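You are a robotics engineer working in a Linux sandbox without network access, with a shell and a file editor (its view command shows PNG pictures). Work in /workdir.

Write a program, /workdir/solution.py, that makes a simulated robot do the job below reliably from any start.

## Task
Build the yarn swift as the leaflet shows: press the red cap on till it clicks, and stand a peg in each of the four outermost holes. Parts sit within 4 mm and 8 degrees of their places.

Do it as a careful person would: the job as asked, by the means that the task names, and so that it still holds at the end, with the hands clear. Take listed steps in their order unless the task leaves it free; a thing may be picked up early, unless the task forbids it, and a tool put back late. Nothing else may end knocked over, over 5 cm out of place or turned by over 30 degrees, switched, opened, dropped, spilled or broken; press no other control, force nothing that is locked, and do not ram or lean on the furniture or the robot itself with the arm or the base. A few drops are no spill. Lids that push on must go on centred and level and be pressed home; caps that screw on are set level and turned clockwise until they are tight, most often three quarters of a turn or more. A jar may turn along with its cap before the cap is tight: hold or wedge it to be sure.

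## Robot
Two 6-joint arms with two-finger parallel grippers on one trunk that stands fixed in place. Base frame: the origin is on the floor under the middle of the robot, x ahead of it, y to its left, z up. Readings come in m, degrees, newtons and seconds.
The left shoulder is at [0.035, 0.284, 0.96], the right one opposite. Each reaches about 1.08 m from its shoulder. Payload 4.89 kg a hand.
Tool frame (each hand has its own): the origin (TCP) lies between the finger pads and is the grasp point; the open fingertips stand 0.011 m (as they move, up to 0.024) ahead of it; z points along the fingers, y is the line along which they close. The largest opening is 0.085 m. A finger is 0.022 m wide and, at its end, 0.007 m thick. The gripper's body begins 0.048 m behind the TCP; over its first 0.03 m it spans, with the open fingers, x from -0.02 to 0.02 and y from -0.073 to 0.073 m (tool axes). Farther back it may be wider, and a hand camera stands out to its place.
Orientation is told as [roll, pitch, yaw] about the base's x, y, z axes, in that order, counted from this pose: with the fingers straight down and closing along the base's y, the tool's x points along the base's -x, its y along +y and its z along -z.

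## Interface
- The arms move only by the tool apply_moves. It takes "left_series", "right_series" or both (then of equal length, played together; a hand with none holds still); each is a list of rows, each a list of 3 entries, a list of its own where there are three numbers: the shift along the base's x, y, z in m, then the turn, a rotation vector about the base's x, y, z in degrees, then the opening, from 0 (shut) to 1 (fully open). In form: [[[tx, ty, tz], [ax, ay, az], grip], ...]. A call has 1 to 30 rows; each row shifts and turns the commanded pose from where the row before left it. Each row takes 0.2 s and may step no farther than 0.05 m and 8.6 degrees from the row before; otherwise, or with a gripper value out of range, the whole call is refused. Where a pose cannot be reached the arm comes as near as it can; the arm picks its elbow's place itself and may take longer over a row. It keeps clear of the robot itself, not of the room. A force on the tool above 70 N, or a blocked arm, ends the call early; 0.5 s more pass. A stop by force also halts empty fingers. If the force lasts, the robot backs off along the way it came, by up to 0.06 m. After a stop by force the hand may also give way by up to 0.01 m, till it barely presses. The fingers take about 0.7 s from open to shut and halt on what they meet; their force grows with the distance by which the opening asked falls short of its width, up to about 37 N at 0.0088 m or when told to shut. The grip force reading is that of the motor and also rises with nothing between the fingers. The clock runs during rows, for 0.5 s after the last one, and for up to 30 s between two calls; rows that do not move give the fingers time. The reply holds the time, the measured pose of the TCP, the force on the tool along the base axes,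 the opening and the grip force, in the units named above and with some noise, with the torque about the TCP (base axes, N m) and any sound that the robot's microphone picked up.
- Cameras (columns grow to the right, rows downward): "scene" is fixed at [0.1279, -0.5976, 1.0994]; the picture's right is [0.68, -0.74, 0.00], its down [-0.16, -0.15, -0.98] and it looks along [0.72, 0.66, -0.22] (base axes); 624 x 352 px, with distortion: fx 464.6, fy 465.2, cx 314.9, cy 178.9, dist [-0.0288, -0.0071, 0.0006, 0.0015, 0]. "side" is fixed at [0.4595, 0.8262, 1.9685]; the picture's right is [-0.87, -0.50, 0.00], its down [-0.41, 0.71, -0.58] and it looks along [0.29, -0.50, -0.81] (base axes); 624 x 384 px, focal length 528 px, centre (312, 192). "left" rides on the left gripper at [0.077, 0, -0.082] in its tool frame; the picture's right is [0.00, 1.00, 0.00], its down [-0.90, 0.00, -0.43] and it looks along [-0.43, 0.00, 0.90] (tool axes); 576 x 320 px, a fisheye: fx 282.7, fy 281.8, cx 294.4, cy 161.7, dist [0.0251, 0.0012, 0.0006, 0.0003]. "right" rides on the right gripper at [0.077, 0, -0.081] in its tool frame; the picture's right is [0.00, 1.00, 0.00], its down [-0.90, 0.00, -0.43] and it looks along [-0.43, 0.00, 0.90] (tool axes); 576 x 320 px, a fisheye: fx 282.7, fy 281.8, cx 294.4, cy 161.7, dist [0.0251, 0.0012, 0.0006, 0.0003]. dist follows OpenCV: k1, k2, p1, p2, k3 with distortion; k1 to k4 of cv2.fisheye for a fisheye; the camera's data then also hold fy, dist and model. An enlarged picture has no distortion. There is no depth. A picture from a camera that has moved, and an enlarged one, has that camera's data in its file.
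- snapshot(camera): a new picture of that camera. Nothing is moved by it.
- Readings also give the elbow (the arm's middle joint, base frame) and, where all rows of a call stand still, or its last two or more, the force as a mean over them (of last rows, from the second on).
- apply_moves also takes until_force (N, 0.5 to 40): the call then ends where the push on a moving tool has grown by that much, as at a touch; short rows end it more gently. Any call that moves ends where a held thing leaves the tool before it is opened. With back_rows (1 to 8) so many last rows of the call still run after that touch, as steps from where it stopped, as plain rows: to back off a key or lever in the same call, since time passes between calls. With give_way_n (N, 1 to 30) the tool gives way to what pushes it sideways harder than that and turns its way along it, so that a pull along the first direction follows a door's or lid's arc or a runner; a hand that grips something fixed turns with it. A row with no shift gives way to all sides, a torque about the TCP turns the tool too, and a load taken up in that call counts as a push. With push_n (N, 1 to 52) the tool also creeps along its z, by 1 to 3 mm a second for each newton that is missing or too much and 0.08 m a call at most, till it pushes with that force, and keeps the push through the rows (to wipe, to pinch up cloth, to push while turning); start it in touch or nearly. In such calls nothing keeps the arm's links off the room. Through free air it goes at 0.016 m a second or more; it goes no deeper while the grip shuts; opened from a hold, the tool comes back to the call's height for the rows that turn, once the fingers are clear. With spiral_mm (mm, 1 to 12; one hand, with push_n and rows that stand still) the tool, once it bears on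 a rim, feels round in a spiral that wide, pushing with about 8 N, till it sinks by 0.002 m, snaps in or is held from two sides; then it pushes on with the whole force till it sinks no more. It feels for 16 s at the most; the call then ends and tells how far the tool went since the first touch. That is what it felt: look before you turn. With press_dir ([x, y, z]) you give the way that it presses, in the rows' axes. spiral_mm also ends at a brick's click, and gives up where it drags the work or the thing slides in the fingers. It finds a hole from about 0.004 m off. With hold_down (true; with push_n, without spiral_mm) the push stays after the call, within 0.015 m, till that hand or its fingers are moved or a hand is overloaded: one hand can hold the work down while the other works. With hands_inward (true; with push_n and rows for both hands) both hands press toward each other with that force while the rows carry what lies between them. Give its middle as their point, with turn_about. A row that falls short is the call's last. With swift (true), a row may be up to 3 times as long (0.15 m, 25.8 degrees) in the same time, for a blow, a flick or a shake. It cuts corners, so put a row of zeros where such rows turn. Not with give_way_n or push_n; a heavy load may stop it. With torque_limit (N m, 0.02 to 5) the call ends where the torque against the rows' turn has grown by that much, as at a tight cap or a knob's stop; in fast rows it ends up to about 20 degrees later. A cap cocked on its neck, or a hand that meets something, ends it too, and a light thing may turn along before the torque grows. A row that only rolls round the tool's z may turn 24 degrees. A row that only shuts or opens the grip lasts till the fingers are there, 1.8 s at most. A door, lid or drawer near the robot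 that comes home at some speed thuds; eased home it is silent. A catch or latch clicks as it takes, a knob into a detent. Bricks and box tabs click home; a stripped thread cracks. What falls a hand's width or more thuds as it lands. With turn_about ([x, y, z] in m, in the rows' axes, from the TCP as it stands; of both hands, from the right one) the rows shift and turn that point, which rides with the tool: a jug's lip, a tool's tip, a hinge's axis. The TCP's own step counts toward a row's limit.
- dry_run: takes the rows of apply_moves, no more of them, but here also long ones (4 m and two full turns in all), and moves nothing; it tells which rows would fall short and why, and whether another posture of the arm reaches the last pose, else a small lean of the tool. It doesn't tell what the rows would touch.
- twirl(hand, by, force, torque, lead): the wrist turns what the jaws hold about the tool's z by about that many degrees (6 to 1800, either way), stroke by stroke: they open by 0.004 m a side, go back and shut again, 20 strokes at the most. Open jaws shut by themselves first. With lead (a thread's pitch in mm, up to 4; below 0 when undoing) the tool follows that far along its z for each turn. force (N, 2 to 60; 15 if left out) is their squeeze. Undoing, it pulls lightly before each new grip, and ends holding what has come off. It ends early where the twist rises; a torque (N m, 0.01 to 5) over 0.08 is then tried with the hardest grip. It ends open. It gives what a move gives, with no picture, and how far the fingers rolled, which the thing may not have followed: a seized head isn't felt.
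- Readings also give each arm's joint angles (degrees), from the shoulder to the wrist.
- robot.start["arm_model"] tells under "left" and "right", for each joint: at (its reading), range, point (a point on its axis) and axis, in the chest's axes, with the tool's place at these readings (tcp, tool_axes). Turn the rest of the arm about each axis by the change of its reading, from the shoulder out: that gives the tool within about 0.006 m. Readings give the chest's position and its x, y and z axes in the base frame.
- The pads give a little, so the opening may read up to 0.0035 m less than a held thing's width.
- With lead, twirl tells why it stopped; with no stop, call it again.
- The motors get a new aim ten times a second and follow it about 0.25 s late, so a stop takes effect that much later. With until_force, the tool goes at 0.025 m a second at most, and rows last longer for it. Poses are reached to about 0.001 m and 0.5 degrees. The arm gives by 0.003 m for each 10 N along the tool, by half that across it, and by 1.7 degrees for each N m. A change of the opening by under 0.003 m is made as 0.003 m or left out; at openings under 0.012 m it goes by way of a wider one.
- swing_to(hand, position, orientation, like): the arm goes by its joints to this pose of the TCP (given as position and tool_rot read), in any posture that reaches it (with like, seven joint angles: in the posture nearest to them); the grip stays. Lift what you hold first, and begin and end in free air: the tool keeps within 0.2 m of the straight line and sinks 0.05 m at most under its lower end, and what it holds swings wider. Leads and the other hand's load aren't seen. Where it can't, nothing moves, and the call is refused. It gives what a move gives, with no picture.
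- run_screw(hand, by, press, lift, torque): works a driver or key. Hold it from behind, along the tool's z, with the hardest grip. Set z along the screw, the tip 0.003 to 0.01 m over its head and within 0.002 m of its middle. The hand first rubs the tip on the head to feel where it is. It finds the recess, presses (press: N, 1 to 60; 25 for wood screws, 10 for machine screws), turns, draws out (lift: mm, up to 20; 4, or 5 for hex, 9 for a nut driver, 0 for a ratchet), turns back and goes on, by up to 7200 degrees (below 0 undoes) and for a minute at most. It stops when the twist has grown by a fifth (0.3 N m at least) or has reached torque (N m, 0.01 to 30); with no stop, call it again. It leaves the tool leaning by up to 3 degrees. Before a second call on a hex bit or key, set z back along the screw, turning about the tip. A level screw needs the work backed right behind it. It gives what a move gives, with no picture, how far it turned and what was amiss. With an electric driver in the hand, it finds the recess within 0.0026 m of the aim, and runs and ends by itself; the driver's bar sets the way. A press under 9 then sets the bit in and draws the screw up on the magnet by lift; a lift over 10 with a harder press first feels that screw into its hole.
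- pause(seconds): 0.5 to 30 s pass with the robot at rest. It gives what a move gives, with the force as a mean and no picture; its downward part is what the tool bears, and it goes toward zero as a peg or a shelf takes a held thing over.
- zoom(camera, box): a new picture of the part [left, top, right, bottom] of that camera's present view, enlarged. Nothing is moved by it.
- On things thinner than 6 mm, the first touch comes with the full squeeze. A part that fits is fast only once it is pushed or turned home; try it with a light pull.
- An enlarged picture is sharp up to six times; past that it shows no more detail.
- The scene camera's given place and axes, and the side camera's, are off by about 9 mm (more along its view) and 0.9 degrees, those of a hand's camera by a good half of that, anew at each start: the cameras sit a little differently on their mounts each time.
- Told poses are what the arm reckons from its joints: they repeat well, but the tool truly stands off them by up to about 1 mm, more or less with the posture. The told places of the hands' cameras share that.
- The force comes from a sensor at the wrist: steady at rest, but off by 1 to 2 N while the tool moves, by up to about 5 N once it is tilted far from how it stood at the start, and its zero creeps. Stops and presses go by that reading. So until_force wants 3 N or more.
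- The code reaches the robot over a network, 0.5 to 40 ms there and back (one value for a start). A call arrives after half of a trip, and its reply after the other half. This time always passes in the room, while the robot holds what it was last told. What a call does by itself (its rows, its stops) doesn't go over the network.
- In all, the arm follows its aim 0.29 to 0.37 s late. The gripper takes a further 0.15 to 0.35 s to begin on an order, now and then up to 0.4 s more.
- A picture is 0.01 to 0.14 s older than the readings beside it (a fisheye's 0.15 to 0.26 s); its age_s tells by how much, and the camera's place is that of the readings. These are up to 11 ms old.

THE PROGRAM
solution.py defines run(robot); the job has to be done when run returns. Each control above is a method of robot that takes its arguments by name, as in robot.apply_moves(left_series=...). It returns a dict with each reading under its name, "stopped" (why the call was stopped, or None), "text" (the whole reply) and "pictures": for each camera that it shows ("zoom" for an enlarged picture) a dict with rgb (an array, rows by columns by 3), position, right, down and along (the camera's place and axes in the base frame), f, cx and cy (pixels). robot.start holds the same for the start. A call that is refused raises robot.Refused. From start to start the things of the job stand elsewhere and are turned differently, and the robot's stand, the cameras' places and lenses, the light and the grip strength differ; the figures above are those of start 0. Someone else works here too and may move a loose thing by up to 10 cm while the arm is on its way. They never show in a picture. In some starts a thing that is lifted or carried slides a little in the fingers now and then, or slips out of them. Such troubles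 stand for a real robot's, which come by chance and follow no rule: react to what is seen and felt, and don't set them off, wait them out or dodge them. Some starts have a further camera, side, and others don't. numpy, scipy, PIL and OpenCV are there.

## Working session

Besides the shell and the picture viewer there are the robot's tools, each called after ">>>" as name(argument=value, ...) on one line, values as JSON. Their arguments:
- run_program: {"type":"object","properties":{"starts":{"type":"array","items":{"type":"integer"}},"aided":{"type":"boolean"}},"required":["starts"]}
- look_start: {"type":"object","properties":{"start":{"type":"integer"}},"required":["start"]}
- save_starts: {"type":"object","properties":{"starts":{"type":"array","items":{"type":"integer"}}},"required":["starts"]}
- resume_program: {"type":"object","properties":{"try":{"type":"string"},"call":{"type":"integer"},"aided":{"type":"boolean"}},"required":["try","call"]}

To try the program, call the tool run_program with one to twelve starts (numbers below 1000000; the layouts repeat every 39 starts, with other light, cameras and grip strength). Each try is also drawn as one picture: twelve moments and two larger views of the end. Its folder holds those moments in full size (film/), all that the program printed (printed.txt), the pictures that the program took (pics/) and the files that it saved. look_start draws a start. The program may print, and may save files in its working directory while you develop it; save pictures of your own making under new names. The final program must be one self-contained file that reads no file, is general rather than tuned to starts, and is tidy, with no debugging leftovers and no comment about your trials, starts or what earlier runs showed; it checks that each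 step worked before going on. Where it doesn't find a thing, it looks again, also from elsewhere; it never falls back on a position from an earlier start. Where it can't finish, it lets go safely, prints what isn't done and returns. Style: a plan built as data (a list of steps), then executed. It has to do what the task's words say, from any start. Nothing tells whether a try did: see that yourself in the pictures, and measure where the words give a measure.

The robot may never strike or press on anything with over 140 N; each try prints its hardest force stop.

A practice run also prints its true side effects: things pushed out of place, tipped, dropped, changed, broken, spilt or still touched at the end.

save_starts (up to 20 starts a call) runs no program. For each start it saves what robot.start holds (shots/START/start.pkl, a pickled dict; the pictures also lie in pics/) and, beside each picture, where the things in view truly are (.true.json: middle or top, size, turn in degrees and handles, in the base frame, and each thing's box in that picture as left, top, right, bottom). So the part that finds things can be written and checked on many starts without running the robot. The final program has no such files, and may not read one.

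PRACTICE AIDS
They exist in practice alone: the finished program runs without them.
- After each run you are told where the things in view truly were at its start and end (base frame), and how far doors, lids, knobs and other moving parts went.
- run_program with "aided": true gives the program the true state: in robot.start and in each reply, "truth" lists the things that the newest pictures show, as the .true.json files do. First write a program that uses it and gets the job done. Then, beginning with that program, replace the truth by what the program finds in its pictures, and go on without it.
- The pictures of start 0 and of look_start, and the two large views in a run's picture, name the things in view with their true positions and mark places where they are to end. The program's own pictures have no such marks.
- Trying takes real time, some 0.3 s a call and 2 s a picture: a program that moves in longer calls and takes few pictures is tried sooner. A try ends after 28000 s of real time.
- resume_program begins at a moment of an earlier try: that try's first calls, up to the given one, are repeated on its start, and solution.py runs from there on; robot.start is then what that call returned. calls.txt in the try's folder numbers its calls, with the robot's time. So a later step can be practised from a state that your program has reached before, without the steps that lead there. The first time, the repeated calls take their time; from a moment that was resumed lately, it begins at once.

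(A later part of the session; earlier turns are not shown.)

```bash
cd /workdir && cat src/c_survey.py src/d_arm.py src/e_kit.py
```

```text
# ---------------------------------------------------------------- finding things on the table

CELL = 3 * MM
MAP_X, MAP_Y = np.arange(0.45, 1.2, CELL), np.arange(-0.7, 0.7, CELL)
TINT_OF_LOG_RGB = np.array([[1, -1, 0], [0, 1, -1], [1 / 9, 1 / 9, 1 / 9]], np.float32).T
TINTS = {"dark wood": (0.25, 0.18, -0.07), "light wood": (0.17, 0.26, 0.03), "brass": (0.2, 0.65, -0.04),
         "red": (0.6, 0.0, -0.08), "white": (0.0, 0.0, 0.13)}


def map_points(height):
    return np.stack(np.meshgrid(MAP_X, MAP_Y, [height], indexing="ij"), -1)[:, :, 0]


def contrast_kernel(outline, gap, band, solid=True):
    """Averages a map inside the outline (or along its inner edge) and subtracts the band around it."""
    half = int((np.abs(outline).max() + gap + band) / CELL) + 2
    inside = np.zeros((2 * half + 1,) * 2, np.uint8)
    cv2.fillConvexPoly(inside, cv2.convexHull(np.round(outline[:, 1::-1] / CELL + half).astype(np.int32)), 1)
    away = (ndimage.distance_transform_edt(1 - inside) - ndimage.distance_transform_edt(inside)) * CELL
    core, ring = (away < 0) & (solid | (away >= -band)), (away > gap) & (away <= gap + band)
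    return (core / core.sum() - ring / ring.sum()).astype(np.float32)


class Survey:
    """Overview pictures merged into colour maps of the table as seen from above."""

    def __init__(self, views, height):
        self.views, self.height, self.background = views, height, 0
        self.pictures = [self.tinted(view) for view in views]
        coarse = cv2.resize(self.merged(height), None, fx=1 / 6, fy=1 / 6, interpolation=cv2.INTER_AREA)
        self.background = cv2.resize(ndimage.median_filter(coarse, (13, 15, 1)), (len(MAP_Y), len(MAP_X)))

    def tinted(self, view):
        """The picture's tints against its commonest one, with a fourth channel that is zero on the fingers."""
        free = np.ones(view.rgb.shape[:2], np.float32)
        for centre, radius in zip(view.fingers, view.finger_radii):
            size = 1.3 * radius / MM * view.pixels_per_mm(centre) + 2
            cv2.circle(free, view.pixels(centre).astype(int).tolist(), int(size), 0, -1)
        picture = np.dstack([np.log(view.rgb + 4) @ TINT_OF_LOG_RGB, free])
        middle = sample(picture, view.pixels(map_points(self.height)[75:185:3, 100:370:3]))
        picture[..., :3] -= np.median(middle[middle[..., 3] > 0.99], 0)[:3]
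        return picture

    def merged(self, height, known=()):
        """The cells' tints against their surroundings, from the pictures in which no known thing covers them."""
        points, total, weights = map_points(height), 0, 1e-6
        for view, picture in zip(self.views, self.pictures):
            picture = picture.copy()
            for thing in known:
                hull = cv2.convexHull(view.pixels(thing.outline()).astype(np.int32))
                cv2.polylines(cv2.fillConvexPoly(picture, hull, 0), [hull], True, 0, 3)
            seen = sample(picture, view.pixels(points))
            weight = (seen[..., 3:] > 0.99) * unit(view.eye - points)[..., 2:] ** 4
            total, weights = total + weight * (seen[..., :3] - self.background), weights + weight
        return (total / weights).astype(np.float32)

    def likeness(self, colour, heights, known):
        """From 0 to 1, how much each cell has this colour at all of these heights over the board."""
        tints = np.mean([self.merged(self.height + height, known) for height in heights], 0)
        wanted = np.array(TINTS[colour], np.float32)
        strength = np.clip(tints @ wanted / (wanted @ wanted), 0, 1)
        return (strength * np.clip((unit(tints) @ unit(wanted) - 0.6) / 0.3, 0, 1)).astype(np.float32)

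    def board(self, shape):
        """The board's pose: it is less green than the table round it."""
        redness = np.clip(self.merged(self.height)[..., 0], -0.08, 0.05)
        best = (-np.inf, None)
        for yaw in np.arange(-30, 31, 1.5):
            kernel = contrast_kernel(shape.edges[:, 0] @ turn(UP * yaw).T, 0, 15 * MM, solid=False)
            scores = cv2.filter2D(redness, -1, kernel, borderType=cv2.BORDER_CONSTANT)
            row, column = np.unravel_index(scores.argmax(), scores.shape)
            if scores.max() > best[0]:
                best = (scores.max(), level((MAP_X[row], MAP_Y[column], self.height - shape.height / 2), yaw))
        return best[1]

    def spots(self, thing, stance, allowed, known):
        """Scores and places on the board of what looks like the thing in this stance, among the allowed cells."""
        outline = thing.shape.edges[:, 0] @ stance.T
        rise = -outline[:, 2].min()
        heights = np.arange(0.5, 2, 0.4) * rise if rise > 30 * MM else [rise + 9 * MM]
        likeness = self.likeness(thing.colour, heights, known)
        length, width = np.ptp(outline[:, :2], axis=0)
        yaws = np.arange(-90, 90, 4) if length > 1.5 * width else [0]
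        outline *= 0.85 if length < 0.06 else 1
        kernels = (contrast_kernel(outline @ turn(UP * yaw).T, 10 * MM, 12 * MM) for yaw in yaws)
        scores = np.stack([cv2.filter2D(likeness, -1, kernel) for kernel in kernels])
        best = scores.max(0) * allowed
        peaks = np.argwhere((best == ndimage.maximum_filter(best, 15)) & (best > 0.12))
        return [(best[row, column], level((MAP_X[row], MAP_Y[column], self.height), yaws[scores[:, row, column].argmax()]))
                for row, column in peaks]


# ---------------------------------------------------------------- the arms

FULL_OPENING = 0.085


class Setback(Exception):
    """A step did not go as planned."""


class OutOfSight(Setback):
    """The hand cannot get to a place from which to look."""


def straight(start, goal, step):
    """Poses along the straight way to the goal, at most a step and 7 degrees apart."""
    count = int(np.ceil(max(apart(start, goal) / step, np.linalg.norm(turn_between(start, goal)) / 7, 1)))
    return [between(start, goal, share) for share in np.arange(1, count + 1) / count]


class Arm:
    """One arm with its gripper and camera. `load` is the part it holds, `hold` that part's pose in the tool."""

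    def __init__(self, robot, side, sounds):
        self.robot, self.side, self.sounds = robot, side, sounds
        model = robot.start["arm_model"][side]
        base, shoulder, _, elbow, wrist, bend, _ = np.array(model["point"])
        _, across, _, _, _, link, along = np.array(model["axis"])
        self.base = pose(base + robot.start["chest position"])
        self.mirror = np.diag([1, -np.sign(base[1]), 1, 1])
        self.upper = np.linalg.norm(np.cross(elbow - shoulder, across))
        self.fore = np.linalg.norm(np.cross(wrist - elbow, across))
        self.offset = abs((bend - base) @ across)
        self.link, self.hand = np.abs(np.array([link, along]) @ (model["tcp"] - bend))
        self.home = self.on_own_side((0.5, 0.5, 1.08), 0)
        self.load, self.hold, self.grip = None, None, 1.0
        self.read(robot.start)
        self.aim = self.tool
        self.lens, self.mount = robot.start["pictures"][side], np.eye(4)
        self.camera = inverse(self.tool) @ told_frame(self.lens)

    def on_own_side(self, position, lean):
        return pose(np.array(position) * [1, np.sign(self.base[1, 3]), 1], tool_axes(0, lean))

    def joints(self, tools):
        """Swing, shoulder, elbow, wrist link, bend and roll angles (radians); out of reach the elbow stays bent."""
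        local = self.mirror @ inverse(self.base) @ tools @ self.mirror
        thumb, along = local[..., :3, 0], local[..., :3, 2]
        x, y, _ = np.moveaxis(wrist := local[..., :3, 3] - self.hand * along, -1, 0)
        swing = np.arctan2(y, x) - np.arcsin(np.minimum(self.offset / np.hypot(x, y), 1))
        ahead = np.stack([np.cos(swing), np.sin(swing), 0 * swing], -1)
        side = np.cross(UP, ahead)
        link = unit(np.cross(along, side))
        out, high = dot(wrist - self.link * link, ahead), dot(wrist - self.link * link, UP)
        stretch = (out ** 2 + high ** 2 - self.upper ** 2 - self.fore ** 2) / (2 * self.upper * self.fore)
        elbow = np.arccos(np.clip(stretch, -1, 0.99))
        shoulder = np.arctan2(out, high) - np.arctan2(self.fore * np.sin(elbow), self.upper + self.fore * np.cos(elbow))
        return np.stack([swing, shoulder, elbow, np.arctan2(dot(link, ahead), link[..., 2]),
                         np.arccos(np.clip(dot(along, side), -1, 1)),
                         np.arctan2(-dot(thumb, np.cross(along, link)), -dot(thumb, link))], -1)

    def chain(self, joints):
        """The tool poses at these angles, and the three points of the wrist."""
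        swing, shoulder, elbow, pitch, bend, roll = np.moveaxis(joints, -1, 0)[..., None]
        ahead = np.concatenate([np.cos(swing), np.sin(swing), 0 * swing], -1)
        side = np.cross(UP, ahead)
        upper, fore, link = (np.sin(angle) * ahead + np.cos(angle) * UP for angle in (shoulder, shoulder + elbow, pitch))
        along = np.cos(bend) * side + np.sin(bend) * np.cross(side, link)
        thumb = -np.cos(roll) * link - np.sin(roll) * np.cross(along, link)
        points = np.cumsum([self.upper * upper + self.fore * fore, self.offset * side, self.link * link,
                            self.hand * along], 0)
        tools = np.tile(np.eye(4), (*joints.shape[:-1], 1, 1))
        tools[..., :3, :] = np.stack([thumb, np.cross(along, thumb), along, points[3]], -1)
        wrist = carry(self.base @ self.mirror, np.moveaxis(points[:3], 0, -2))
        return self.base @ self.mirror @ tools @ self.mirror, wrist

    def strain(self, tools):
        """Zero for tool poses that the arm takes with ease, infinite for those it cannot take."""
        _, _, elbow, pitch, bend, roll = np.moveaxis(np.degrees(self.joints(tools)), -1, 0)
        margin = np.min([elbow - 12, 60 - np.abs(bend - 90), 168 - np.abs(roll), 65 - np.abs(pitch - 85)], 0)
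        return np.where(margin > 0, (np.maximum(25 - margin, 0) / 12) ** 2, np.inf)

    def gaps(self, tools, things, width=None):
        """The room between each thing and the hand at each tool pose: as it is now, or empty at the given width."""
        balls = gripper_balls(round(width or self.width, 3))
        if self.load and not width:
            points = carry(self.hold, self.load.shape.edges[::5, 0])
            balls = np.r_[balls, np.c_[points, np.zeros(len(points))]]
        centres = balls[:, :3] @ tools[:, :3, :3].transpose(0, 2, 1) + tools[:, None, :3, 3]
        centres = np.concatenate([centres, self.chain(self.joints(tools))[1]], 1)
        radii = np.r_[balls[:, 3], [0.06] * 3]
        return np.stack([(thing.distance(centres) - radii).min(1) for thing in things], 1)

    def route(self, goal, height, direct):
        """Tool poses up to the height, across and down to the goal, by the joints or with the TCP going straight."""
        corners = np.array([self.aim, *(raised(end, max(0, height - end[2, 3])) for end in (self.aim, goal)), goal])
        legs = []
        for ends in zip(corners, corners[1:]):
            start, end = self.joints(np.array(ends))
            legs.append(self.chain(np.linspace(start, end, 2 + int(np.abs(end - start).sum() / 0.03)))[0])
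            if direct:
                legs[-1][:, :3, 3] = np.linspace(ends[0][:3, 3], ends[1][:3, 3], len(legs[-1]))
        return np.concatenate(legs)

    def listen(self, reply):
        self.sounds += re.findall(r"heard: (.*)", reply["text"])
        return reply

    def read(self, reply):
        axes = Rotation.from_euler("xyz", reply[f"{self.side}_tool_rot"], degrees=True).as_matrix()
        self.tool = pose(reply[f"{self.side}_position"], axes @ FINGERS_DOWN)
        self.width = reply[f"{self.side}_grip_width"]
        if self.load:
            self.load.pose = self.tool @ self.hold

    def follow(self, tools, **options):
        """Moves through the tool poses; tells whether a touch ended the move. `aim` is the pose last commanded."""
        for first in range(0, len(tools), 30):
            steps = list(zip([self.aim, *tools[first:]], tools[first:first + 30]))
            rows = [[(after - before)[:3, 3].tolist(), turn_between(before, after).tolist(), self.grip]
                    for before, after in steps]
            reply = self.listen(self.robot.apply_moves(**{f"{self.side}_series": rows}, **options))
            self.read(reply)
            self.aim = steps[-1][1]
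            if reply["stopped"]:
                passed = (between(*step, share) for step in steps for share in np.linspace(0, 1, 9))
                self.aim = min(passed, key=lambda tool: apart(tool, self.tool))
            adrift = "push_n" in options or apart(self.aim, self.tool) > 3 * MM
            self.aim = between(self.aim, self.tool, 1 if adrift else 0 if options else 0.25)
            if self.load and self.width < self.load.span - 6 * MM:
                raise Setback(f"the {self.load.name} left the fingers")
            if reply["stopped"]:
                if "as much as was asked" not in reply["stopped"] and "push_n" not in options:
                    raise Setback(reply["stopped"])
                return True
        return False

    def move(self, goal, step=0.03, **options):
        return self.follow(straight(self.aim, goal, step), **options)

    def rise(self, height):
        """Goes straight up, gently at first."""
        start = raised(self.aim, min(height, 0.02))
        self.follow([*straight(self.aim, start, 0.007), *straight(start, raised(self.aim, height), 0.02)])

    def open_to(self, width):
        grip = float(np.clip(width / FULL_OPENING, 0, 1))
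        if grip != self.grip:
            self.grip = grip
            self.follow([self.aim])

    def state(self, tool):
        """What a camera's view depends on: its mount, the tool's pose, the opening and the load."""
        return self.mount, tool, round(self.width, 3), self.load and Thing(self.load.shape, tool @ self.hold)

    def sight(self, tool):
        return Sight(self.lens, tool @ self.camera, *self.state(tool))

    def overview(self):
        reply = self.listen(self.robot.snapshot(camera=self.side))
        return View(reply["pictures"][self.side], *self.state(self.tool))

    def close_up(self, points, margin):
        """An enlarged picture of these points with a margin round them."""
        sight = self.sight(self.tool)
        pixels = sight.pixels(points)
        low, high = np.clip([pixels.min(0), pixels.max(0)], 0, sight.size)
        half = np.max(high - low) / 2 + margin / MM * sight.pixels_per_mm(points.mean(0))
        half = np.minimum(max(half, 48), sight.size / 2)
        centre = np.clip((low + high) / 2, half, sight.size - half)
        box = np.r_[centre - half, centre + half].astype(int).tolist()
        reply = self.listen(self.robot.zoom(camera=self.side, box=box))
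        return View(reply["pictures"]["zoom"], *self.state(self.tool))


# ---------------------------------------------------------------- the kit

SPINDLE = Round([(4, 0), (4, 90), (2.5, 92)])
SPINDLE_FOOT = Bar((260, 44, 28), 5, 45.2, 1, spindle=SPINDLE)
CROSS_FOOT = Bar((260, 44, 28), 5, 45.2, -1, bore=9.4)
LOWER_ARM, UPPER_ARM = (Bar((340, 30, 18), 5, 31.2, side, [(100, 11), (125, 11), (150, 11)], 9.3) for side in (1, -1))
HUB = Round([(24, 0), (24, 30)], (9, 9))
COLLAR = Round([(15, 0), (15, 16)], (9, 9))
CAP = Round([(13, 0), (13, 19), (5, 23)], (9, 0))
PEG = Round([(3.5, 0), (5, 2), (5, 16), (8, 16), (8, 88), (10.5, 94), (10.5, 99), (6, 104)])
TENON, OUTER_HOLE = 16 * MM, 150 * MM
BOARD = Block(0.38, 0.88, 0.009)
USUAL_BOARD_HEIGHT = 0.75

# For each part on the spindle: its middle over the spindle foot's (mm), its turn, and the part that it crosses.
STACK = {"cross foot": (0, 90, None), "hub": (29, 0, None), "lower arm": (53, 0, None),
         "upper arm": (53, 90, "lower arm"), "collar": (70, 0, None), "cap": (91, 0, None)}

UPRIGHT, OVERTURNED = np.eye(3), turn([180, 0, 0])
LYING = [turn(UP * yaw) @ turn([0, 90, 0]) for yaw in range(0, 360, 45)]


@dataclass(eq=False)
class Part(Thing):
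    name: str = ""
    colour: str = ""
    span: float = 0.0       # its width between the fingers
    holds: tuple = ()       # the points (x, z in mm) at which it may be gripped
    stances: tuple = ([UPRIGHT],)   # the ways in which it can lie, in groups that look alike from above
    twin: Bar = None        # a shape that differs from its own only at the middle
    seat: "Seat" = None     # its place in the swift, once it sits there

    def symmetries(self):
        """The turns of the part that leave it looking the same."""
        if isinstance(self.shape, Bar):
            return np.array([level(0, 0), level(0, 180)])
        sides = (UPRIGHT, OVERTURNED) if np.ptp(self.shape.radii) == 0 else (UPRIGHT,)
        return np.array([level(0, yaw) @ pose(0, side) for yaw in range(0, 360, 15) for side in sides])

    def grips(self):
        """Tool poses in the part's frame, and costs that grow with a small pad contact or a long lever."""
        tip, balls = fingertip_reach(self.span), gripper_balls(self.span)
        pad = np.stack(np.meshgrid(np.arange(-11, 12) * MM, self.span / 2, tip - np.arange(37) * MM), -1).reshape(-1, 3)
        tools, costs = [], []
        for (x, z), lean, bite in product(self.holds, LEANS, range(-2, 17, 2)):
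            axes = tool_axes(0, lean)
            tool = pose(np.array([x, 0, z]) * MM + (bite * MM - tip) * axes[:, 2], axes)
            contact = pad[self.shape.distance(carry(tool, pad)) < 0.15 * MM]
            body = carry(tool, balls[:, :3]) + np.array([-5, 0, 5])[:, None, None] * UP * MM
            if len(contact) > 15 and np.min(self.shape.distance(body) - balls[:, 3]) > -0.2 * MM:
                tools.append(tool)
                costs.append(12 * MM / np.linalg.norm(contact.std(0)) + np.hypot(x, z) / 20)
        return np.array(tools), np.array(costs)


LEANS = (-60, -50, -40, -30, -15, 0, 10, 15, 20, 25, 30, 35, 40, 45, 50, 60, 75, 90)


def kit():
    """The parts, in the order in which they are looked for."""
    along_bar = [(-offset, 0) for offset in (45, 55, 70, 85)]
    parts = [Part(SPINDLE_FOOT, None, "spindle foot", "dark wood", twin=CROSS_FOOT),
             Part(CROSS_FOOT, None, "cross foot", "dark wood", 44 * MM, along_bar, twin=SPINDLE_FOOT),
             Part(LOWER_ARM, None, "lower arm", "light wood", 30 * MM, along_bar, twin=UPPER_ARM),
             Part(UPPER_ARM, None, "upper arm", "light wood", 30 * MM, along_bar, twin=LOWER_ARM),
             *(Part(PEG, None, f"peg {number}", "dark wood", 16 * MM, [(0, -12), (0, 0), (0, 12)],
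                    ([UPRIGHT], LYING[::4])) for number in (1, 2, 3, 4)),
             Part(HUB, None, "hub", "white", 48 * MM, [(0, 0), (0, 6)], ([UPRIGHT, *LYING[:4]],)),
             Part(COLLAR, None, "collar", "brass", 30 * MM, [(0, 0), (0, 3)], ([UPRIGHT, *LYING[:4]],)),
             Part(CAP, None, "cap", "red", 26 * MM, [(0, -2), (0, 2)], ([UPRIGHT, OVERTURNED, *LYING],))]
    return {part.name: part for part in parts}


@dataclass
class Seat:
    """A place for a part: an offset from its support, entered from above over this depth."""
    support: Thing
    offset: np.ndarray
    depth: float = 0.0
    mate: Thing = None      # a part whose heading it has to follow instead of the support's

    @property
    def pose(self):
        yaw = heading((self.mate or self.support).pose[:3, 0])
        return level(carry(self.support.pose, self.offset[:3, 3]), yaw) @ pose(0, self.offset[:3, :3])

    def holds(self, part):
        """Whether the part sits here."""
        if part.pose is None or apart(part.pose, self.pose) > 8 * MM or abs(part.pose - self.pose)[2, 3] > 3.5 * MM:
            return False
        turns = np.linalg.norm([turn_between(self.pose @ twist, part.pose) for twist in part.symmetries()], axis=1)
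        return turns.min() < (5 if isinstance(part.shape, Bar) else 9)


@dataclass
class Way:
    """How a part is taken to a seat; the grasp is the tool's pose in the part's frame."""
    cost: float = np.inf
    arm: Arm = None
    part: Part = None
    seat: Seat = None
    grasp: np.ndarray = None
```

```bash
cd /workdir && sed -n 1,345p src/f_builder.py
```

```text
# ---------------------------------------------------------------- looking

SURE = 0.6          # the share of a part's edges that has to show for it to count as seen
PLAIN = 0.75        # the same where there is only one picture to go by
SURVEY_POSITIONS = ((0.64, 0.08, 1.03), (0.79, 0.22, 1.03), (0.64, 0.38, 1.03))


class Bench:
    """The robot at the table: what is known to stand where, safe travel, and looking."""

    def __init__(self, robot):
        self.sounds = []
        self.arms = [Arm(robot, side, self.sounds) for side in ("left", "right")]
        self.parts = kit()
        self.foot, self.cap = self.parts["spindle foot"], self.parts["cap"]
        self.rotor = [self.parts["lower arm"], self.parts["upper arm"]]
        self.pegs = [part for part in self.parts.values() if part.shape is PEG]
        self.board, self.fixtures, self.overviews, self.maps = Thing(BOARD), [], [], None
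        self.height, self.inspected = USUAL_BOARD_HEIGHT, False

    def known(self, *but):
        """The parts that are known to stand on the board."""
        but += tuple(arm.load for arm in self.arms)
        return [part for part in self.parts.values() if part.pose is not None and part not in but]

    def loose(self, *but):
        return [part for part in self.known(self.foot, *but) if not part.seat]

    def others(self, *but):
        return self.known(*but) + self.fixtures

    def obstacles(self, *but):
        """The known things, the board and table, the leaflet behind them, and room for what is not found yet."""
        if self.board.pose is None:
            return [Thing(Block(3, 3, 0.22), level(UP * self.height))]
        things = [*self.others(*but), self.board,
                  Thing(Block(3, 3, 0.1), self.board.pose @ level((0, 0, -0.05 - BOARD.height / 2))),
                  Thing(Block(0.2, 3, 3), self.board.pose @ level((BOARD.length / 2 + 0.13, 0, 0)))]
        if any(part.pose is None for part in self.parts.values()):
            things.append(Thing(Block(3, 3, 0.21), level(UP * self.height)))
        return things

    def riders(self, part):
        return [rider for rider in self.known() if rider.seat and (rider.seat.mate or rider.seat.support) is part]

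    def put(self, part, frame):
        """Notes a part's pose; what is built on it goes along."""
        for rider in self.riders(part):
            self.put(rider, frame @ inverse(part.pose) @ rider.pose)
        part.pose = frame

    def lose(self, part):
        for rider in self.riders(part):
            self.lose(rider)
        part.pose, part.seat, self.maps = None, None, None

    def travel(self, arm, goal):
        """Goes to the goal, over an arch just high enough to clear everything, with the other arm out of the way."""
        for other in self.arms:
            if other is not arm and goal is not arm.home and apart(other.tool, other.home) > 0.02:
                self.travel(other, other.home)
        heights = np.arange(min(arm.aim[2, 3], goal[2, 3]), 1.2, 0.015)
        for room, height, direct in product((0.028, 0.012), heights, (True, False)):
            path = arm.route(goal, height, direct)
            if direct and not np.all(np.isfinite(arm.strain(path))):
                continue
            gaps = arm.gaps(path, self.obstacles()).min(1)
            near_ends = [gaps[end] + 0.3 * np.linalg.norm((path - path[end])[:, :2, 3], axis=1) for end in (0, -1)]
            if np.all(gaps > np.minimum(np.minimum(*near_ends), room) - 3 * MM):
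                break
        else:
            raise Setback("there is no free way for the hand")
        stops, step = [arm.aim], 0.03 if arm.load else 0.04
        for before, after in zip(path, path[1:]):
            if len(straight(stops[-1], after, step)) > 1:
                stops += straight(stops[-1], before, step)
        arm.follow([*stops[1:], *straight(stops[-1], goal, step), goal, goal])
        if apart(arm.tool, goal) > 0.01:
            raise Setback("the hand did not get where it was sent")

    def viewpoint(self, arm, thing, earlier):
        """The cost and tool pose from which the thing shows best, and from another side than in the earlier views."""
        focus, tools = thing.pose[:3, 3], []
        for yaw, lean, aside in product(range(-100, 101, 20), (0, 12, 24, 36), (-0.1, 0, 0.1) if arm.load else (0,)):
            axes = tool_axes(yaw, lean)
            tools.append(pose(focus - axes @ carry(arm.camera, (aside, 0, 0.24 + thing.shape.length / 4)), axes))
        tools = np.array(tools)
        costs = arm.strain(tools) + 0.3 * np.abs(arm.joints(tools) - arm.joints(arm.tool)).sum(1)
        costs[arm.gaps(tools, self.obstacles()).min(1) < 0.018] = np.inf
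        for index in np.flatnonzero(np.isfinite(costs)):
            sight = arm.sight(tools[index])
            points = carry(thing.pose, sight.facing(thing)[0][:, 0])
            costs[index] += 6 * np.mean(~sight.shows(points[::1 + len(points) // 40], thing, self.others(thing)))
            for view in earlier:
                likeness = unit(view.eye - focus) @ unit(sight.eye - focus)
                costs[index] += 14 * max(0, likeness - 0.7)
        return costs.min(), tools[costs.argmin()]

    def look(self, arm, thing, count, earlier=()):
        """Close-ups of the thing from different sides."""
        views = list(earlier)
        for _ in range(count):
            cost, tool = self.viewpoint(arm, thing, views)
            if not np.isfinite(cost):
                raise OutOfSight("there is no place from which to look")
            self.travel(arm, tool)
            views.append(arm.close_up(thing.outline(), 0.018))
        return views

    def nearest_arm(self, thing):
        return min(self.arms, key=lambda arm: apart(arm.base, thing.pose))

    def survey(self):
        self.overviews = []
        for arm in sorted(self.arms, key=lambda arm: -apart(arm.tool, arm.home)):
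            for position in SURVEY_POSITIONS:
                self.travel(arm, arm.on_own_side(position, 5))
                arm.open_to(FULL_OPENING)
                self.overviews.append(arm.overview())
        self.maps = Survey(self.overviews, self.height)
        if self.board.pose is None:
            self.board.pose = self.maps.board(BOARD)

    def leads(self, part):
        """Places where the maps show the part's colour and outline, the likeliest first; each a list of poses."""
        if not self.maps:
            self.survey()
        beyond = self.board.distance(map_points(self.height + 0.015))
        weights = np.select([beyond < 0.03, beyond < 0.07], [1, 0.5], 0)
        spots = [(*spot, group) for group in part.stances for spot in self.maps.spots(part, group[0], weights, self.known())]
        leads = [[spot @ self.standing(part, stance) for stance in group]
                 for _, spot, group in sorted(spots, key=lambda spot: -spot[0])[:4]]
        return [guesses + self.propped(part, guesses[0]) for guesses in leads]

    def standing(self, part, stance):
        """The pose of a part that rests at the origin in this stance."""
        return pose(-UP * np.min(part.shape.edges[:, 0] @ stance[2]), stance)

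    def propped(self, part, frame):
        """If a bar at this place would lie on other things: a list with its raised and pitched pose."""
        offsets, levels = np.linspace(-0.5, 0.5, 41) * part.shape.length, np.arange(0, 0.08, 2 * MM)
        columns = frame[:3, 3] + offsets[:, None, None] * frame[:3, 0] + (levels - part.shape.height / 2)[:, None] * UP
        filled = np.any([thing.distance(columns) < 0 for thing in (self.board, *self.others(part))], 0)
        pitches = np.arange(-25, 25.1, 0.5)
        lifts = ((filled * levels).max(1) + np.tan(np.radians(pitches))[:, None] * offsets).max(1)
        if not isinstance(part.shape, Bar) or lifts.min() < 4 * MM:
            return []
        return [raised(frame, lifts.min()) @ pose(0, turn([0, pitches[lifts.argmin()], 0]))]

    def locate(self, part, guesses, views):
        """The pose near one of the guesses in which the views show the part's shape, if there is one."""
        spread = (9, 6, 5, 1.5, 1.5, 2.5) if isinstance(part.shape, Bar) else (7, 7, 7, 9, 9, 0.1)
        best = max((fit(views, part.shape, guess, spread, self.others(part), guess[:3, :3]) for guess in guesses),
                   key=lambda candidate: candidate.support)
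        taken = any(other.shape is part.shape and apart(other.pose, best.pose) < 0.012 for other in self.known(part))
        return best.pose if best.support > SURE and not taken else None

    def recognise(self, part, guesses, views):
        """Like locate, but tells a bar from its twin, and gives a round part a level y axis."""
        frame = self.locate(part, guesses, views)
        if frame is None:
            return None
        if part.twin:
            own, twin = (match_edges(views, Thing(shape.waist(), frame), self.others(part), 0.4)[1]
                         for shape in (part.shape, part.twin))
            return frame if own > twin else None
        axis = frame[:3, 2]
        across = unit(np.cross(axis, (1, 0, 0) if abs(axis[2]) > 0.7 else UP))
        return pose(frame[:3, 3], np.stack([np.cross(across, axis), across, axis], 1))

    def follow_up(self, part, guesses):
        """Looks closely at a place where this part, or another missing one of its kind, may be."""
        thing = Thing(part.shape, guesses[0])
        with suppress(OutOfSight):
            views = self.look(self.nearest_arm(thing), thing, 2)
            for candidate in self.parts.values():
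                if candidate.pose is None and (candidate.colour, candidate.span) == (part.colour, part.span):
                    candidate.pose = self.recognise(candidate, guesses, views)
                    if candidate.pose is not None:
                        return

    def find(self, part):
        """Finds a part by the latest maps, else by new ones."""
        for _ in range(2):
            for guesses in self.leads(part):
                self.follow_up(part, guesses)
                if part.pose is not None:
                    return
            self.maps = None
        raise Setback(f"the {part.name} is not to be found")

    def find_lost(self):
        for part in self.parts.values():
            if part.pose is None:
                self.find(part)

    def calibrate(self):
        """Finds the spindle foot and corrects both hand cameras, and the board's height, on it."""
        for guesses in self.leads(self.foot):
            thing = Thing(self.foot.shape, guesses[0])
            views = self.look(self.arms[1], thing, 1)
            thing.pose = self.recognise(self.foot, guesses, views)
            if thing.pose is not None:
                break
        else:
            self.maps = None
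            raise Setback("the spindle foot is not to be found")
        for arm, earlier in ((self.arms[1], views), (self.arms[0], [])):
            views = self.look(arm, thing, 4 - len(earlier), earlier)
            if calibrate(views + [view for view in self.overviews if view.mount is arm.mount], thing, []) < SURE:
                raise Setback("the views of the spindle foot do not agree")
        self.foot.pose = thing.pose
        self.height = thing.pose[2, 3] - self.foot.shape.height / 2
        self.maps = Survey(self.overviews, self.height)
        self.board.pose = self.maps.board(BOARD)

    def find_all(self):
        """Finds the loose parts, and notes the rack under the pegs and the rails under the arms."""
        self.find_lost()
        self.fixtures = [Thing(Block(0.032, 0.05, 0.018), pose((*peg.pose[:2, 3], self.height + 0.009), self.board.pose[:3, :3]))
                         for peg in self.pegs if tilt(peg.pose) < 10]
        self.fixtures += [Thing(Block(0.26, 0.08, 0.01), raised(part.pose, -0.0145)) for part in self.rotor]

    def refit(self, part, views, spread, needed=SURE):
        """Corrects a part's pose by the views; tells whether they showed it."""
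        found = fit(views, part.shape, part.pose, spread, self.others(part), part.pose[:3, :3])
        if found.support > needed:
            self.put(part, found.pose)
        return found.support > needed

    def confirm(self, arm, part, *guesses):
        """Measures a part from where the hand is, and from two other sides if that leaves doubt."""
        spread = (3, 3, 1.2, 0.5, 0.5, 1.5) if isinstance(part.shape, Bar) else (2, 2, 1.2, 1.5, 1.5, 0.1)
        if self.refit(part, [arm.close_up(part.outline(), 0.012)], spread, PLAIN):
            return
        frame = self.locate(part, [part.pose, *guesses], self.look(arm, part, 2))
        if frame is None:
            self.lose(part)
            raise Setback(f"the {part.name} is not where it was")
        self.put(part, frame)

    def measure_swift(self, arm):
        """Measures the spindle foot, and the arms that can spin on it, with this arm's camera."""
        views = self.look(arm, self.foot, 2)
        for shift, swing, spin in ((4, 2, 3), (15, 6, 20), (4, 2, 3)):
            seen = [self.refit(self.foot, views, (shift, shift, 1, 0.15, 0.15, swing))]
            seen += [self.refit(part, views, (shift / 5, shift / 5, 0.7, 0.3, 0.3, spin)) for part in self.rotor if part.seat]
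            if all(seen) and shift < 10:
                return
        if not self.parts["hub"].seat:
            self.lose(self.foot)
        raise Setback("the swift is not where it was")


# ---------------------------------------------------------------- handling

HOVER = 15 * MM     # how far a held part stays over its seat's entry while it is looked at
SPARE = 14 * MM     # how much wider than a part the fingers open
NEARLY = 5 * MM     # from this height over its seat a part drops home by itself
FEATHER, TOUCH, NUDGE, PRESSES = 3.5, 5, 8, (18, 27, 36)     # newtons


class Builder(Bench):
    """Takes parts to their seats."""

    def posture_costs(self, arm, part, frame, tools, lift):
        """Costs of tool poses at a part that has this pose, as far as they don't depend on other things."""
        tips = np.array([(x, y * (part.span / 2 + 7 * MM), fingertip_reach(part.span))
                         for x in (-0.011, 0.011) for y in (-1, 1)])
        lowest = (tools[..., 2, :3] @ tips.T).min(-1) + tools[..., 2, 3]
        lean = np.degrees(np.arccos(np.clip(-tools[..., 2, 2], -1, 1)))
        usable = (lean < 61) & (np.abs(tools[..., 2, 1]) < 0.45)
        usable &= lowest > Thing(part.shape, frame).outline()[:, 2].min() + 2.5 * MM
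        costs = np.full(lean.shape, np.inf)
        costs[usable] = (np.maximum(arm.strain(tools[usable]), arm.strain(raised(tools[usable], lift)))
                         + (lean[usable] / 45) ** 2 + (arm.joints(tools[usable])[:, 5] / 2) ** 2)
        return costs

    def roomiest(self, arm, part, frame, tools, costs):
        """Of the tool poses at a part, the cheapest once the room round the hand is counted: its cost and index."""
        things, costs, usable = [Thing(part.shape, frame), *self.obstacles(part)], costs.copy(), np.isfinite(costs)
        gaps = arm.gaps(tools[usable], things, part.span + SPARE) / MM
        costs[usable] += np.where(gaps.min(1) > 2.5, np.sum((np.maximum(9 - gaps[:, 1:], 0) / 6) ** 2, 1), np.inf)
        for index in np.argsort(costs)[:np.isfinite(costs).sum()]:
            way_up = np.array([raised(tools[index], height) for height in np.arange(0.015, 0.08, 0.015)])
            if arm.gaps(way_up, things, part.span + SPARE).min() > 2.5 * MM:
                return costs[index], index
        return np.inf, 0

    def best_way(self, part, start, seat):
        """The best hand and grasp that serve both at the start pose and at the seat."""
        (grips, grip_costs), turns, best = part.grips(), part.symmetries(), Way()
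        ends = [(frame, frame @ turns @ grips[:, None], self.lift_for(part, frame)) for frame in (start, seat.pose)]
        for arm in self.arms:
            costs = [self.posture_costs(arm, part, *end) for end in ends]
            bounds = grip_costs + sum(cost.min(1) for cost in costs)
            for index in np.argsort(bounds):
                if bounds[index] >= best.cost - 1:
                    break
                (taking, first), (leaving, _) = (self.roomiest(arm, part, frame, tools[index], cost[index])
                                                 for (frame, tools, _), cost in zip(ends, costs))
                if grip_costs[index] + taking + leaving < best.cost:
                    best = Way(grip_costs[index] + taking + leaving, arm, part, seat, turns[first] @ grips[index])
        return best

    def best_twist(self, arm, seat):
        """The harmless turn of the held part in the seat that suits the arm best, or None if none will do."""
        part, turns = arm.load, arm.load.symmetries()
        tools = seat.pose @ turns @ inverse(arm.hold)
        costs = self.posture_costs(arm, part, seat.pose, tools, self.lift_for(part, seat.pose))
        cost, index = self.roomiest(arm, part, seat.pose, tools, costs)
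        return turns[index] if np.isfinite(cost) else None

    def lift_for(self, part, frame):
        """How far the hand has to rise from a grasp to be clear of the part, or the part to be off the spindle."""
        outline = Thing(part.shape, frame).outline()[:, 2]
        if self.foot.pose is not None and np.linalg.norm((frame - self.foot.pose)[:2, 3]) < 0.01:
            return max(self.foot.pose[2, 3] + SPINDLE.height - outline.min() + HOVER, 0.05)
        return max(outline.max() - frame[2, 3] + 0.03, 0.05)

    def free_holes(self):
        """The outermost holes without a peg, the farthest first."""
        holes = [Seat(bar, level((end * OUTER_HOLE, 0, (bar.shape.height + PEG.height) / 2 - TENON)), TENON)
                 for bar in self.rotor if bar.seat for end in (1, -1)]
        holes = [hole for hole in holes if all(apart(hole.pose, peg.seat.pose) > 0.02 for peg in self.pegs if peg.seat)]
        return sorted(holes, key=lambda hole: -hole.pose[0, 3] - 0.5 * hole.pose[1, 3])

    def rests(self, part):
        """Seats where a part can be put down to be gripped anew: free holes, and roomy places on the board."""
        seats, others = [], self.others(part)
        if isinstance(part.shape, Bar):
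            stances = [turn(UP * yaw) for yaw in (0, 90)]
        elif part.shape is PEG:
            stances = LYING[::2]
            seats = [hole for hole in self.free_holes() if all(apart(hole.pose, o.pose) > 0.02 for o in others)]
        else:
            stances = [UPRIGHT, *LYING[::2]]
        if self.foot.pose is not None:
            others += [Thing(Block(0.34, 0.05, 0.3), self.foot.pose @ level(0, yaw)) for yaw in (0, 90)]
        places = [(x, y, BOARD.height / 2) for x in np.arange(-0.15, 0.1, 0.025) for y in np.arange(-0.4, 0.41, 0.025)]
        for stance in stances:
            frames = np.array([level(place) @ self.standing(part, stance) for place in places])
            points = np.array([carry(frame, part.shape.edges[::20, 0]) for frame in frames])
```

```bash
cd /workdir && sed -n 345,700p src/f_builder.py
```

```text
            points = np.array([carry(frame, part.shape.edges[::20, 0]) for frame in frames])
            on_board = np.all(np.abs(points[..., :2]) < np.array([BOARD.length, BOARD.width]) / 2, (1, 2))
            room = np.min([thing.distance(carry(self.board.pose, points)).min(1) for thing in others], 0)
            merit = np.where(on_board & (room > 0.012), np.minimum(room, 0.08), -np.inf)
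            merit -= 0.1 * np.linalg.norm(frames[:, :2, 3] - (-0.1, 0), axis=1)
            if np.isfinite(merit.max()):
                seats.append(Seat(self.board, frames[merit.argmax()]))
        return seats

    def detour(self, candidates, seat=None):
        """The way to a rest from which the seat can be reached, failing that to any rest."""
        fallback = None
        for part in candidates:
            for rest in self.rests(part):
                way = self.best_way(part, part.pose, rest)
                if way.arm and not rest.holds(part):
                    if not seat or self.best_way(part, rest.pose, seat).arm:
                        return way
                    fallback = fallback or way
        if not fallback:
            raise Setback(f"there is no way to grip the {candidates[0].name}")
        return fallback

    def next_way(self, candidates, seat):
        """Clears the seat if something lies there; else takes the handiest candidate to it, or to a rest on the way."""
        for part in self.loose(*candidates):
            if Thing(candidates[0].shape, seat.pose).distance(part.outline()).min() < 4 * MM:
                return self.detour([part])
        way = min((self.best_way(part, part.pose, seat) for part in candidates), key=lambda way: way.cost)
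        return way if way.arm else self.detour(candidates, seat)

    def hover(self, way):
        """Brings the open fingers over the grasp."""
        way.arm.open_to(way.part.span + SPARE)
        self.travel(way.arm, raised(way.part.pose @ way.grasp, self.lift_for(way.part, way.part.pose)))

    def close_on(self, way):
        arm, part = way.arm, way.part
        tool, self.inspected = part.pose @ way.grasp, False
        above = raised(tool, self.lift_for(part, part.pose) - 0.01)
        if apart(arm.tool, above) > 0.02:
            self.hover(way)
        touched = arm.follow(straight(arm.aim, above, 0.005) + straight(above, tool, 0.005), until_force=TOUCH + 1)
        if touched and apart(arm.tool, tool) > 2 * MM:
            raise Setback(f"the fingers met something on their way to the {part.name}")
        arm.open_to(0)
        if abs(arm.width - part.span + MM) > 3.5 * MM:
            raise Setback(f"the fingers did not close on the {part.name}")

    def pick(self, way):
        arm, part, planned = way.arm, way.part, way.part.pose
        self.hover(way)
        self.confirm(arm, part)
        if apart(planned, part.pose) > 8 * MM:
            raise Setback(f"the {part.name} has moved")
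        self.close_on(way)
        arm.load, arm.hold = part, inverse(way.grasp)
        arm.rise(self.lift_for(part, part.pose))

    def check_hold(self, arm, seat):
        """Measures how the part lies in the fingers and, in the same picture, where its support is."""
        part, sight = arm.load, arm.sight(arm.tool)
        entry = seat.pose[:3, 3] + UP * (seat.depth - part.shape.height / 2 - 0.015)
        points = np.r_[carry(part.pose, sight.edges(part, [])[0][:, 0]), [entry]]
        views = [arm.close_up(points[np.linalg.norm(points - sight.eye, axis=1) > 0.075], 0.012)]
        firm, slid = (fit(views, part.shape, part.pose, spread, self.others(), arm.tool[:3, :3])
                      for spread in ((0.8, 0.5, 0.8, 0.3, 1, 0.3), (6, 0.7, 6, 1, 8, 1)))
        found = slid if slid.support > firm.support + 0.06 else firm
        if found.support < SURE:
            raise Setback(f"the {part.name} is not to be made out in the fingers")
        part.pose, arm.hold = found.pose, inverse(arm.tool) @ found.pose
        if seat.support is self.foot:
            self.refit(self.foot, views, (0.7, 0.7, 0.3, 0.05, 0.05, 0.15))
        elif seat.support is not self.board:
            self.refit(seat.support, views, (1.2, 1.2, 0.5, 0.1, 0.1, 0.6))

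    def line_up(self, arm, seat, height):
        """Holds the part over the seat and measures it in the fingers; returns the tool pose that seats it."""
        part = arm.load
        for _ in range(3):
            twist = self.best_twist(arm, seat)
            if twist is None:
                raise Setback(f"the {part.name} lies badly in the fingers")
            self.travel(arm, raised(seat.pose @ twist @ inverse(arm.hold), height))
            before = part.pose
            self.check_hold(arm, seat)
            if apart(before, part.pose) < 3 * MM and np.linalg.norm(turn_between(before, part.pose)) < 3:
                break
        return seat.pose @ twist @ inverse(arm.hold)

    def thread(self, arm, seat, tool):
        """Slides the held part down the spindle, feeling round wherever it catches; tells whether it got home."""
        for _ in range(5):
            path = [arm.aim]
            while (left := path[-1][2, 3] - tool[2, 3]) > 0:
                path.append(raised(path[-1], -5 * MM if 0.036 < left < seat.depth - 5 * MM else -1.5 * MM))
            arm.follow(path[1:], until_force=TOUCH)
            left = arm.tool[2, 3] - tool[2, 3]
            if left < NEARLY:
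                if apart(arm.tool, raised(tool, left)) > 1.5 * MM:
                    arm.move(raised(tool, left + 0.5 * MM))
                return True
            arm.follow([arm.aim], push_n=NUDGE, spiral_mm=3, press_dir=[0, 0, -1])
            if arm.tool[2, 3] - tool[2, 3] > left - 1.5 * MM:
                break
        return False

    def plug(self, arm, seat, tool):
        """Feels the held peg into its hole, very lightly, for the arm under it is a long lever on the cap."""
        for shift in (0 * UP, *1.3 * MM * spokes(6)):
            if shift.any():
                arm.move(raised(pose(shift) @ tool, seat.depth + 4 * MM), 0.003)
            arm.move(raised(pose(shift) @ tool, 2 * MM), 1.2 * MM, until_force=FEATHER)
            if arm.tool[2, 3] - tool[2, 3] < NEARLY:
                return True
            arm.move(raised(arm.aim, tool[2, 3] + seat.depth + 2 * MM - arm.aim[2, 3]), 0.003)
        return False

    def set_down(self, arm, seat, tool):
        arm.move(raised(tool, -MM), 1.5 * MM, until_force=TOUCH)
        return arm.tool[2, 3] - tool[2, 3] < NEARLY + MM

    def place(self, arm, seat):
        """Takes the held part over the seat, lowers it in and lets go."""
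        on_board = seat.support is self.board
        lower = self.set_down if on_board else self.thread if seat.support is self.foot else self.plug
        height = seat.depth + HOVER + 0.03 * on_board
        for attempt in range(3):
            if attempt and not on_board:
                self.measure_swift(arm)
            tool = self.line_up(arm, seat, height)
            blocked = arm.move(raised(tool, seat.depth + 4 * MM), 0.003, until_force=TOUCH)
            if not blocked and lower(arm, seat, tool):
                part, arm.load = arm.load, None
                return self.let_go(arm, part)
            arm.rise(tool[2, 3] + height - arm.aim[2, 3])
        raise Setback(f"the {arm.load.name} does not go into its seat")

    def let_go(self, arm, part):
        arm.open_to(part.span + SPARE)
        arm.rise(min(self.lift_for(part, part.pose), 0.08))
        arm.follow([arm.aim] * 2)

    def check_seat(self, arm, part, seat):
        """Looks at a part and notes whether it sits in this seat of the swift."""
        part.seat = None
        self.confirm(arm, part, seat.pose)
        if seat.support is not self.board:
            if not seat.holds(part):
                self.measure_swift(arm)
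            part.seat = seat if seat.holds(part) else None

    def transfer(self, way):
        if way.seat.support is not self.board:
            self.measure_swift(way.arm)
        self.pick(way)
        self.place(way.arm, way.seat)
        self.check_seat(way.arm, way.part, way.seat)

    def bring(self, candidates, seat):
        """Takes one of the candidates to the seat, or a step nearer to it."""
        for part in candidates:
            if part.pose is None:
                self.follow_up(part, [seat.pose, raised(seat.pose, min(part.shape.height, TENON))])
        self.find_lost()
        for part in candidates:
            if seat.holds(part):
                part.seat = seat
                return
        self.transfer(self.next_way(candidates, seat))

    def stack(self, name):
        part, (height, yaw, mate) = self.parts[name], STACK[name]
        depth = SPINDLE.height - height * MM + part.shape.height / 2
        self.bring([part], Seat(self.foot, level(UP * height * MM, yaw), depth, self.parts.get(mate)))

    def stand_peg(self, _number):
        self.bring([peg for peg in self.pegs if not peg.seat], self.free_holes()[0])

    def best_press(self):
        """The hand, and its pose from the cap's middle, that set an edge of the shut fingertips on the cap."""
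        turns = list(product(range(-60, 61, 15), (0, 10, 20, 30)))
        presses = np.array([pose(UP * CAP.height / 2, tool_axes(*angles)) @ pose((-0.01, 0, -fingertip_reach(0)))
                            for angles in turns])
        tools = pose(self.cap.pose[:3, 3]) @ presses
        costs = np.array([np.maximum(arm.strain(tools), arm.strain(raised(tools, 0.05))) + (np.array(turns)[:, 1] / 20) ** 2
                          + 0.3 * np.abs(arm.joints(tools) - arm.joints(arm.tool)).sum(1)
                          + np.where(arm.gaps(tools, self.obstacles(self.cap), MM).min(1) > 6 * MM, 0, np.inf)
                          for arm in self.arms])
        if not np.isfinite(costs.min()):
            raise Setback("there is no way to press the cap")
        hand, index = np.unravel_index(costs.argmin(), costs.shape)
        return self.arms[hand], presses[index]

    def press_cap(self):
        """Presses on the cap, harder each time, until it is heard to click."""
        (arm, press), self.inspected = self.best_press(), False
        arm.open_to(self.cap.span + SPARE)
        self.travel(arm, raised(pose(self.cap.pose[:3, 3]) @ press, 0.04))
        self.check_seat(arm, self.cap, self.cap.seat)
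        if not self.cap.seat:
            raise Setback("the cap is not on the spindle")
        tool = pose(self.cap.pose[:3, 3]) @ press
        self.travel(arm, raised(tool, 0.03))
        arm.open_to(0)
        if arm.move(raised(tool, 5 * MM), 0.004, until_force=TOUCH):
            raise Setback("the fingers met something on their way to the cap")
        for force in PRESSES:
            if not self.cap_has_clicked():
                arm.move(raised(tool, -0.02), 1.5 * MM, until_force=force)
        arm.rise(0.05)
        arm.open_to(self.cap.span + SPARE)

    def align_rotor(self):
        """Swings the arms back over the feet."""
        part = self.rotor[0]
        way = self.best_way(part, part.pose, part.seat)
        if not way.arm:
            raise Setback("there is no way to grip the arms")
        self.measure_swift(way.arm)
        self.hover(way)
        self.close_on(way)
        swings = np.linspace(0, -self.rotor_turn(), 2 + int(abs(self.rotor_turn()) / 2))[1:]
        way.arm.follow([part.pose @ level(0, swing) @ way.grasp for swing in swings], until_force=NUDGE)
        self.put(part, way.arm.tool @ inverse(way.grasp))
        self.let_go(way.arm, part)
        self.measure_swift(way.arm)

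    def inspect(self):
        arm = self.nearest_arm(self.foot)
        self.measure_swift(arm)
        for part in (self.cap, *self.pegs):
            self.check_seat(arm, part, part.seat)
        self.inspected = True

    def park(self):
        for arm in self.arms:
            self.travel(arm, arm.home)

    def put_down(self, arm):
        """Sets the held part down by touch: on a free place if the hand can get to one, else where it is."""
        part = arm.load
        for rest in self.rests(part):
            twist = self.best_twist(arm, rest)
            if rest.support is self.board and twist is not None:
                with suppress(Setback):
                    self.travel(arm, raised(rest.pose @ twist @ inverse(arm.hold), 0.04))
                    break
        with suppress(Setback):
            arm.move(raised(arm.aim, self.height - part.outline()[:, 2].min() - 0.01), 0.002, until_force=TOUCH)

    def recover(self, thorough):
        """After a setback: leaves both hands empty and clear of the table, and if need be checks the loose parts."""
        for arm in self.arms:
            if arm.load:
                if arm.width > arm.load.span - 6 * MM:
                    self.put_down(arm)
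                self.lose(arm.load)
                arm.load = None
            with suppress(Setback):
                if arm.grip == 0:
                    arm.open_to(arm.width + SPARE)
                if arm.tool[2, 3] < self.height + 0.2:
                    arm.rise(0.06)
        for part in self.loose() if thorough else ():
            with suppress(Setback):
                self.confirm(self.nearest_arm(part), part)

    def knows_board(self):
        return self.board.pose is not None

    def knows_foot(self):
        return self.foot.pose is not None

    def knows_parts(self):
        return bool(self.fixtures)

    def is_stacked(self, name):
        return self.parts[name].seat is not None

    def cap_has_clicked(self):
        return re.findall("snap|click|pop", " ".join(self.sounds))[-1:] in (["snap"], ["click"])

    def peg_stands(self, number):
        return sum(peg.seat is not None for peg in self.pegs) >= number

    def rotor_turn(self):
        return wrapped(heading(self.rotor[0].pose[:3, 0]) - heading(self.foot.pose[:3, 0]), 180)

    def rotor_is_aligned(self):
        return self.is_stacked("lower arm") and abs(self.rotor_turn()) < 4

    def is_inspected(self):
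        return self.inspected

    def hands_are_clear(self):
        return all(apart(arm.tool, arm.home) < 0.02 for arm in self.arms)


# ---------------------------------------------------------------- the plan

@dataclass(frozen=True)
class Step:
    aim: str
    action: Callable
    is_done: Callable
    details: tuple = ()


PLAN = [
    Step("look over the table", Builder.survey, Builder.knows_board),
    Step("measure the spindle foot", Builder.calibrate, Builder.knows_foot),
    Step("find the loose parts", Builder.find_all, Builder.knows_parts),
    Step("slot the cross foot into the spindle foot", Builder.stack, Builder.is_stacked, ("cross foot",)),
    Step("slide the hub on", Builder.stack, Builder.is_stacked, ("hub",)),
    Step("lay the first arm on, notch up", Builder.stack, Builder.is_stacked, ("lower arm",)),
    Step("slot the second arm into it", Builder.stack, Builder.is_stacked, ("upper arm",)),
    Step("slide the collar on", Builder.stack, Builder.is_stacked, ("collar",)),
    Step("set the cap on", Builder.stack, Builder.is_stacked, ("cap",)),
    Step("press the cap till it clicks", Builder.press_cap, Builder.cap_has_clicked),
    *(Step(f"stand peg {number}", Builder.stand_peg, Builder.peg_stands, (number,)) for number in (1, 2, 3, 4)),
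    Step("leave the arms over the feet", Builder.align_rotor, Builder.rotor_is_aligned),
    Step("look over the finished swift", Builder.inspect, Builder.is_inspected),
    Step("take the hands away", Builder.park, Builder.hands_are_clear),
]
MOST_ATTEMPTS = 8


def run(robot):
    """Always works on the first step that is not done, so that a step which comes undone is done again."""
    builder, attempts = Builder(robot), Counter()
    while open_steps := [step for step in PLAN if not step.is_done(builder, *step.details)]:
        step = open_steps[0]
        attempts[step] += 1
        if attempts[step] > MOST_ATTEMPTS:
            with suppress(Setback, robot.Refused):
                builder.park()
            print("Not done: " + "; ".join(step.aim for step in open_steps))
            return
        try:
            step.action(builder, *step.details)
        except (Setback, robot.Refused) as setback:
            print(f"{step.aim}: {setback}")
            builder.recover(thorough=attempts[step] % 3 == 0)
    print("The yarn swift is built.")
```

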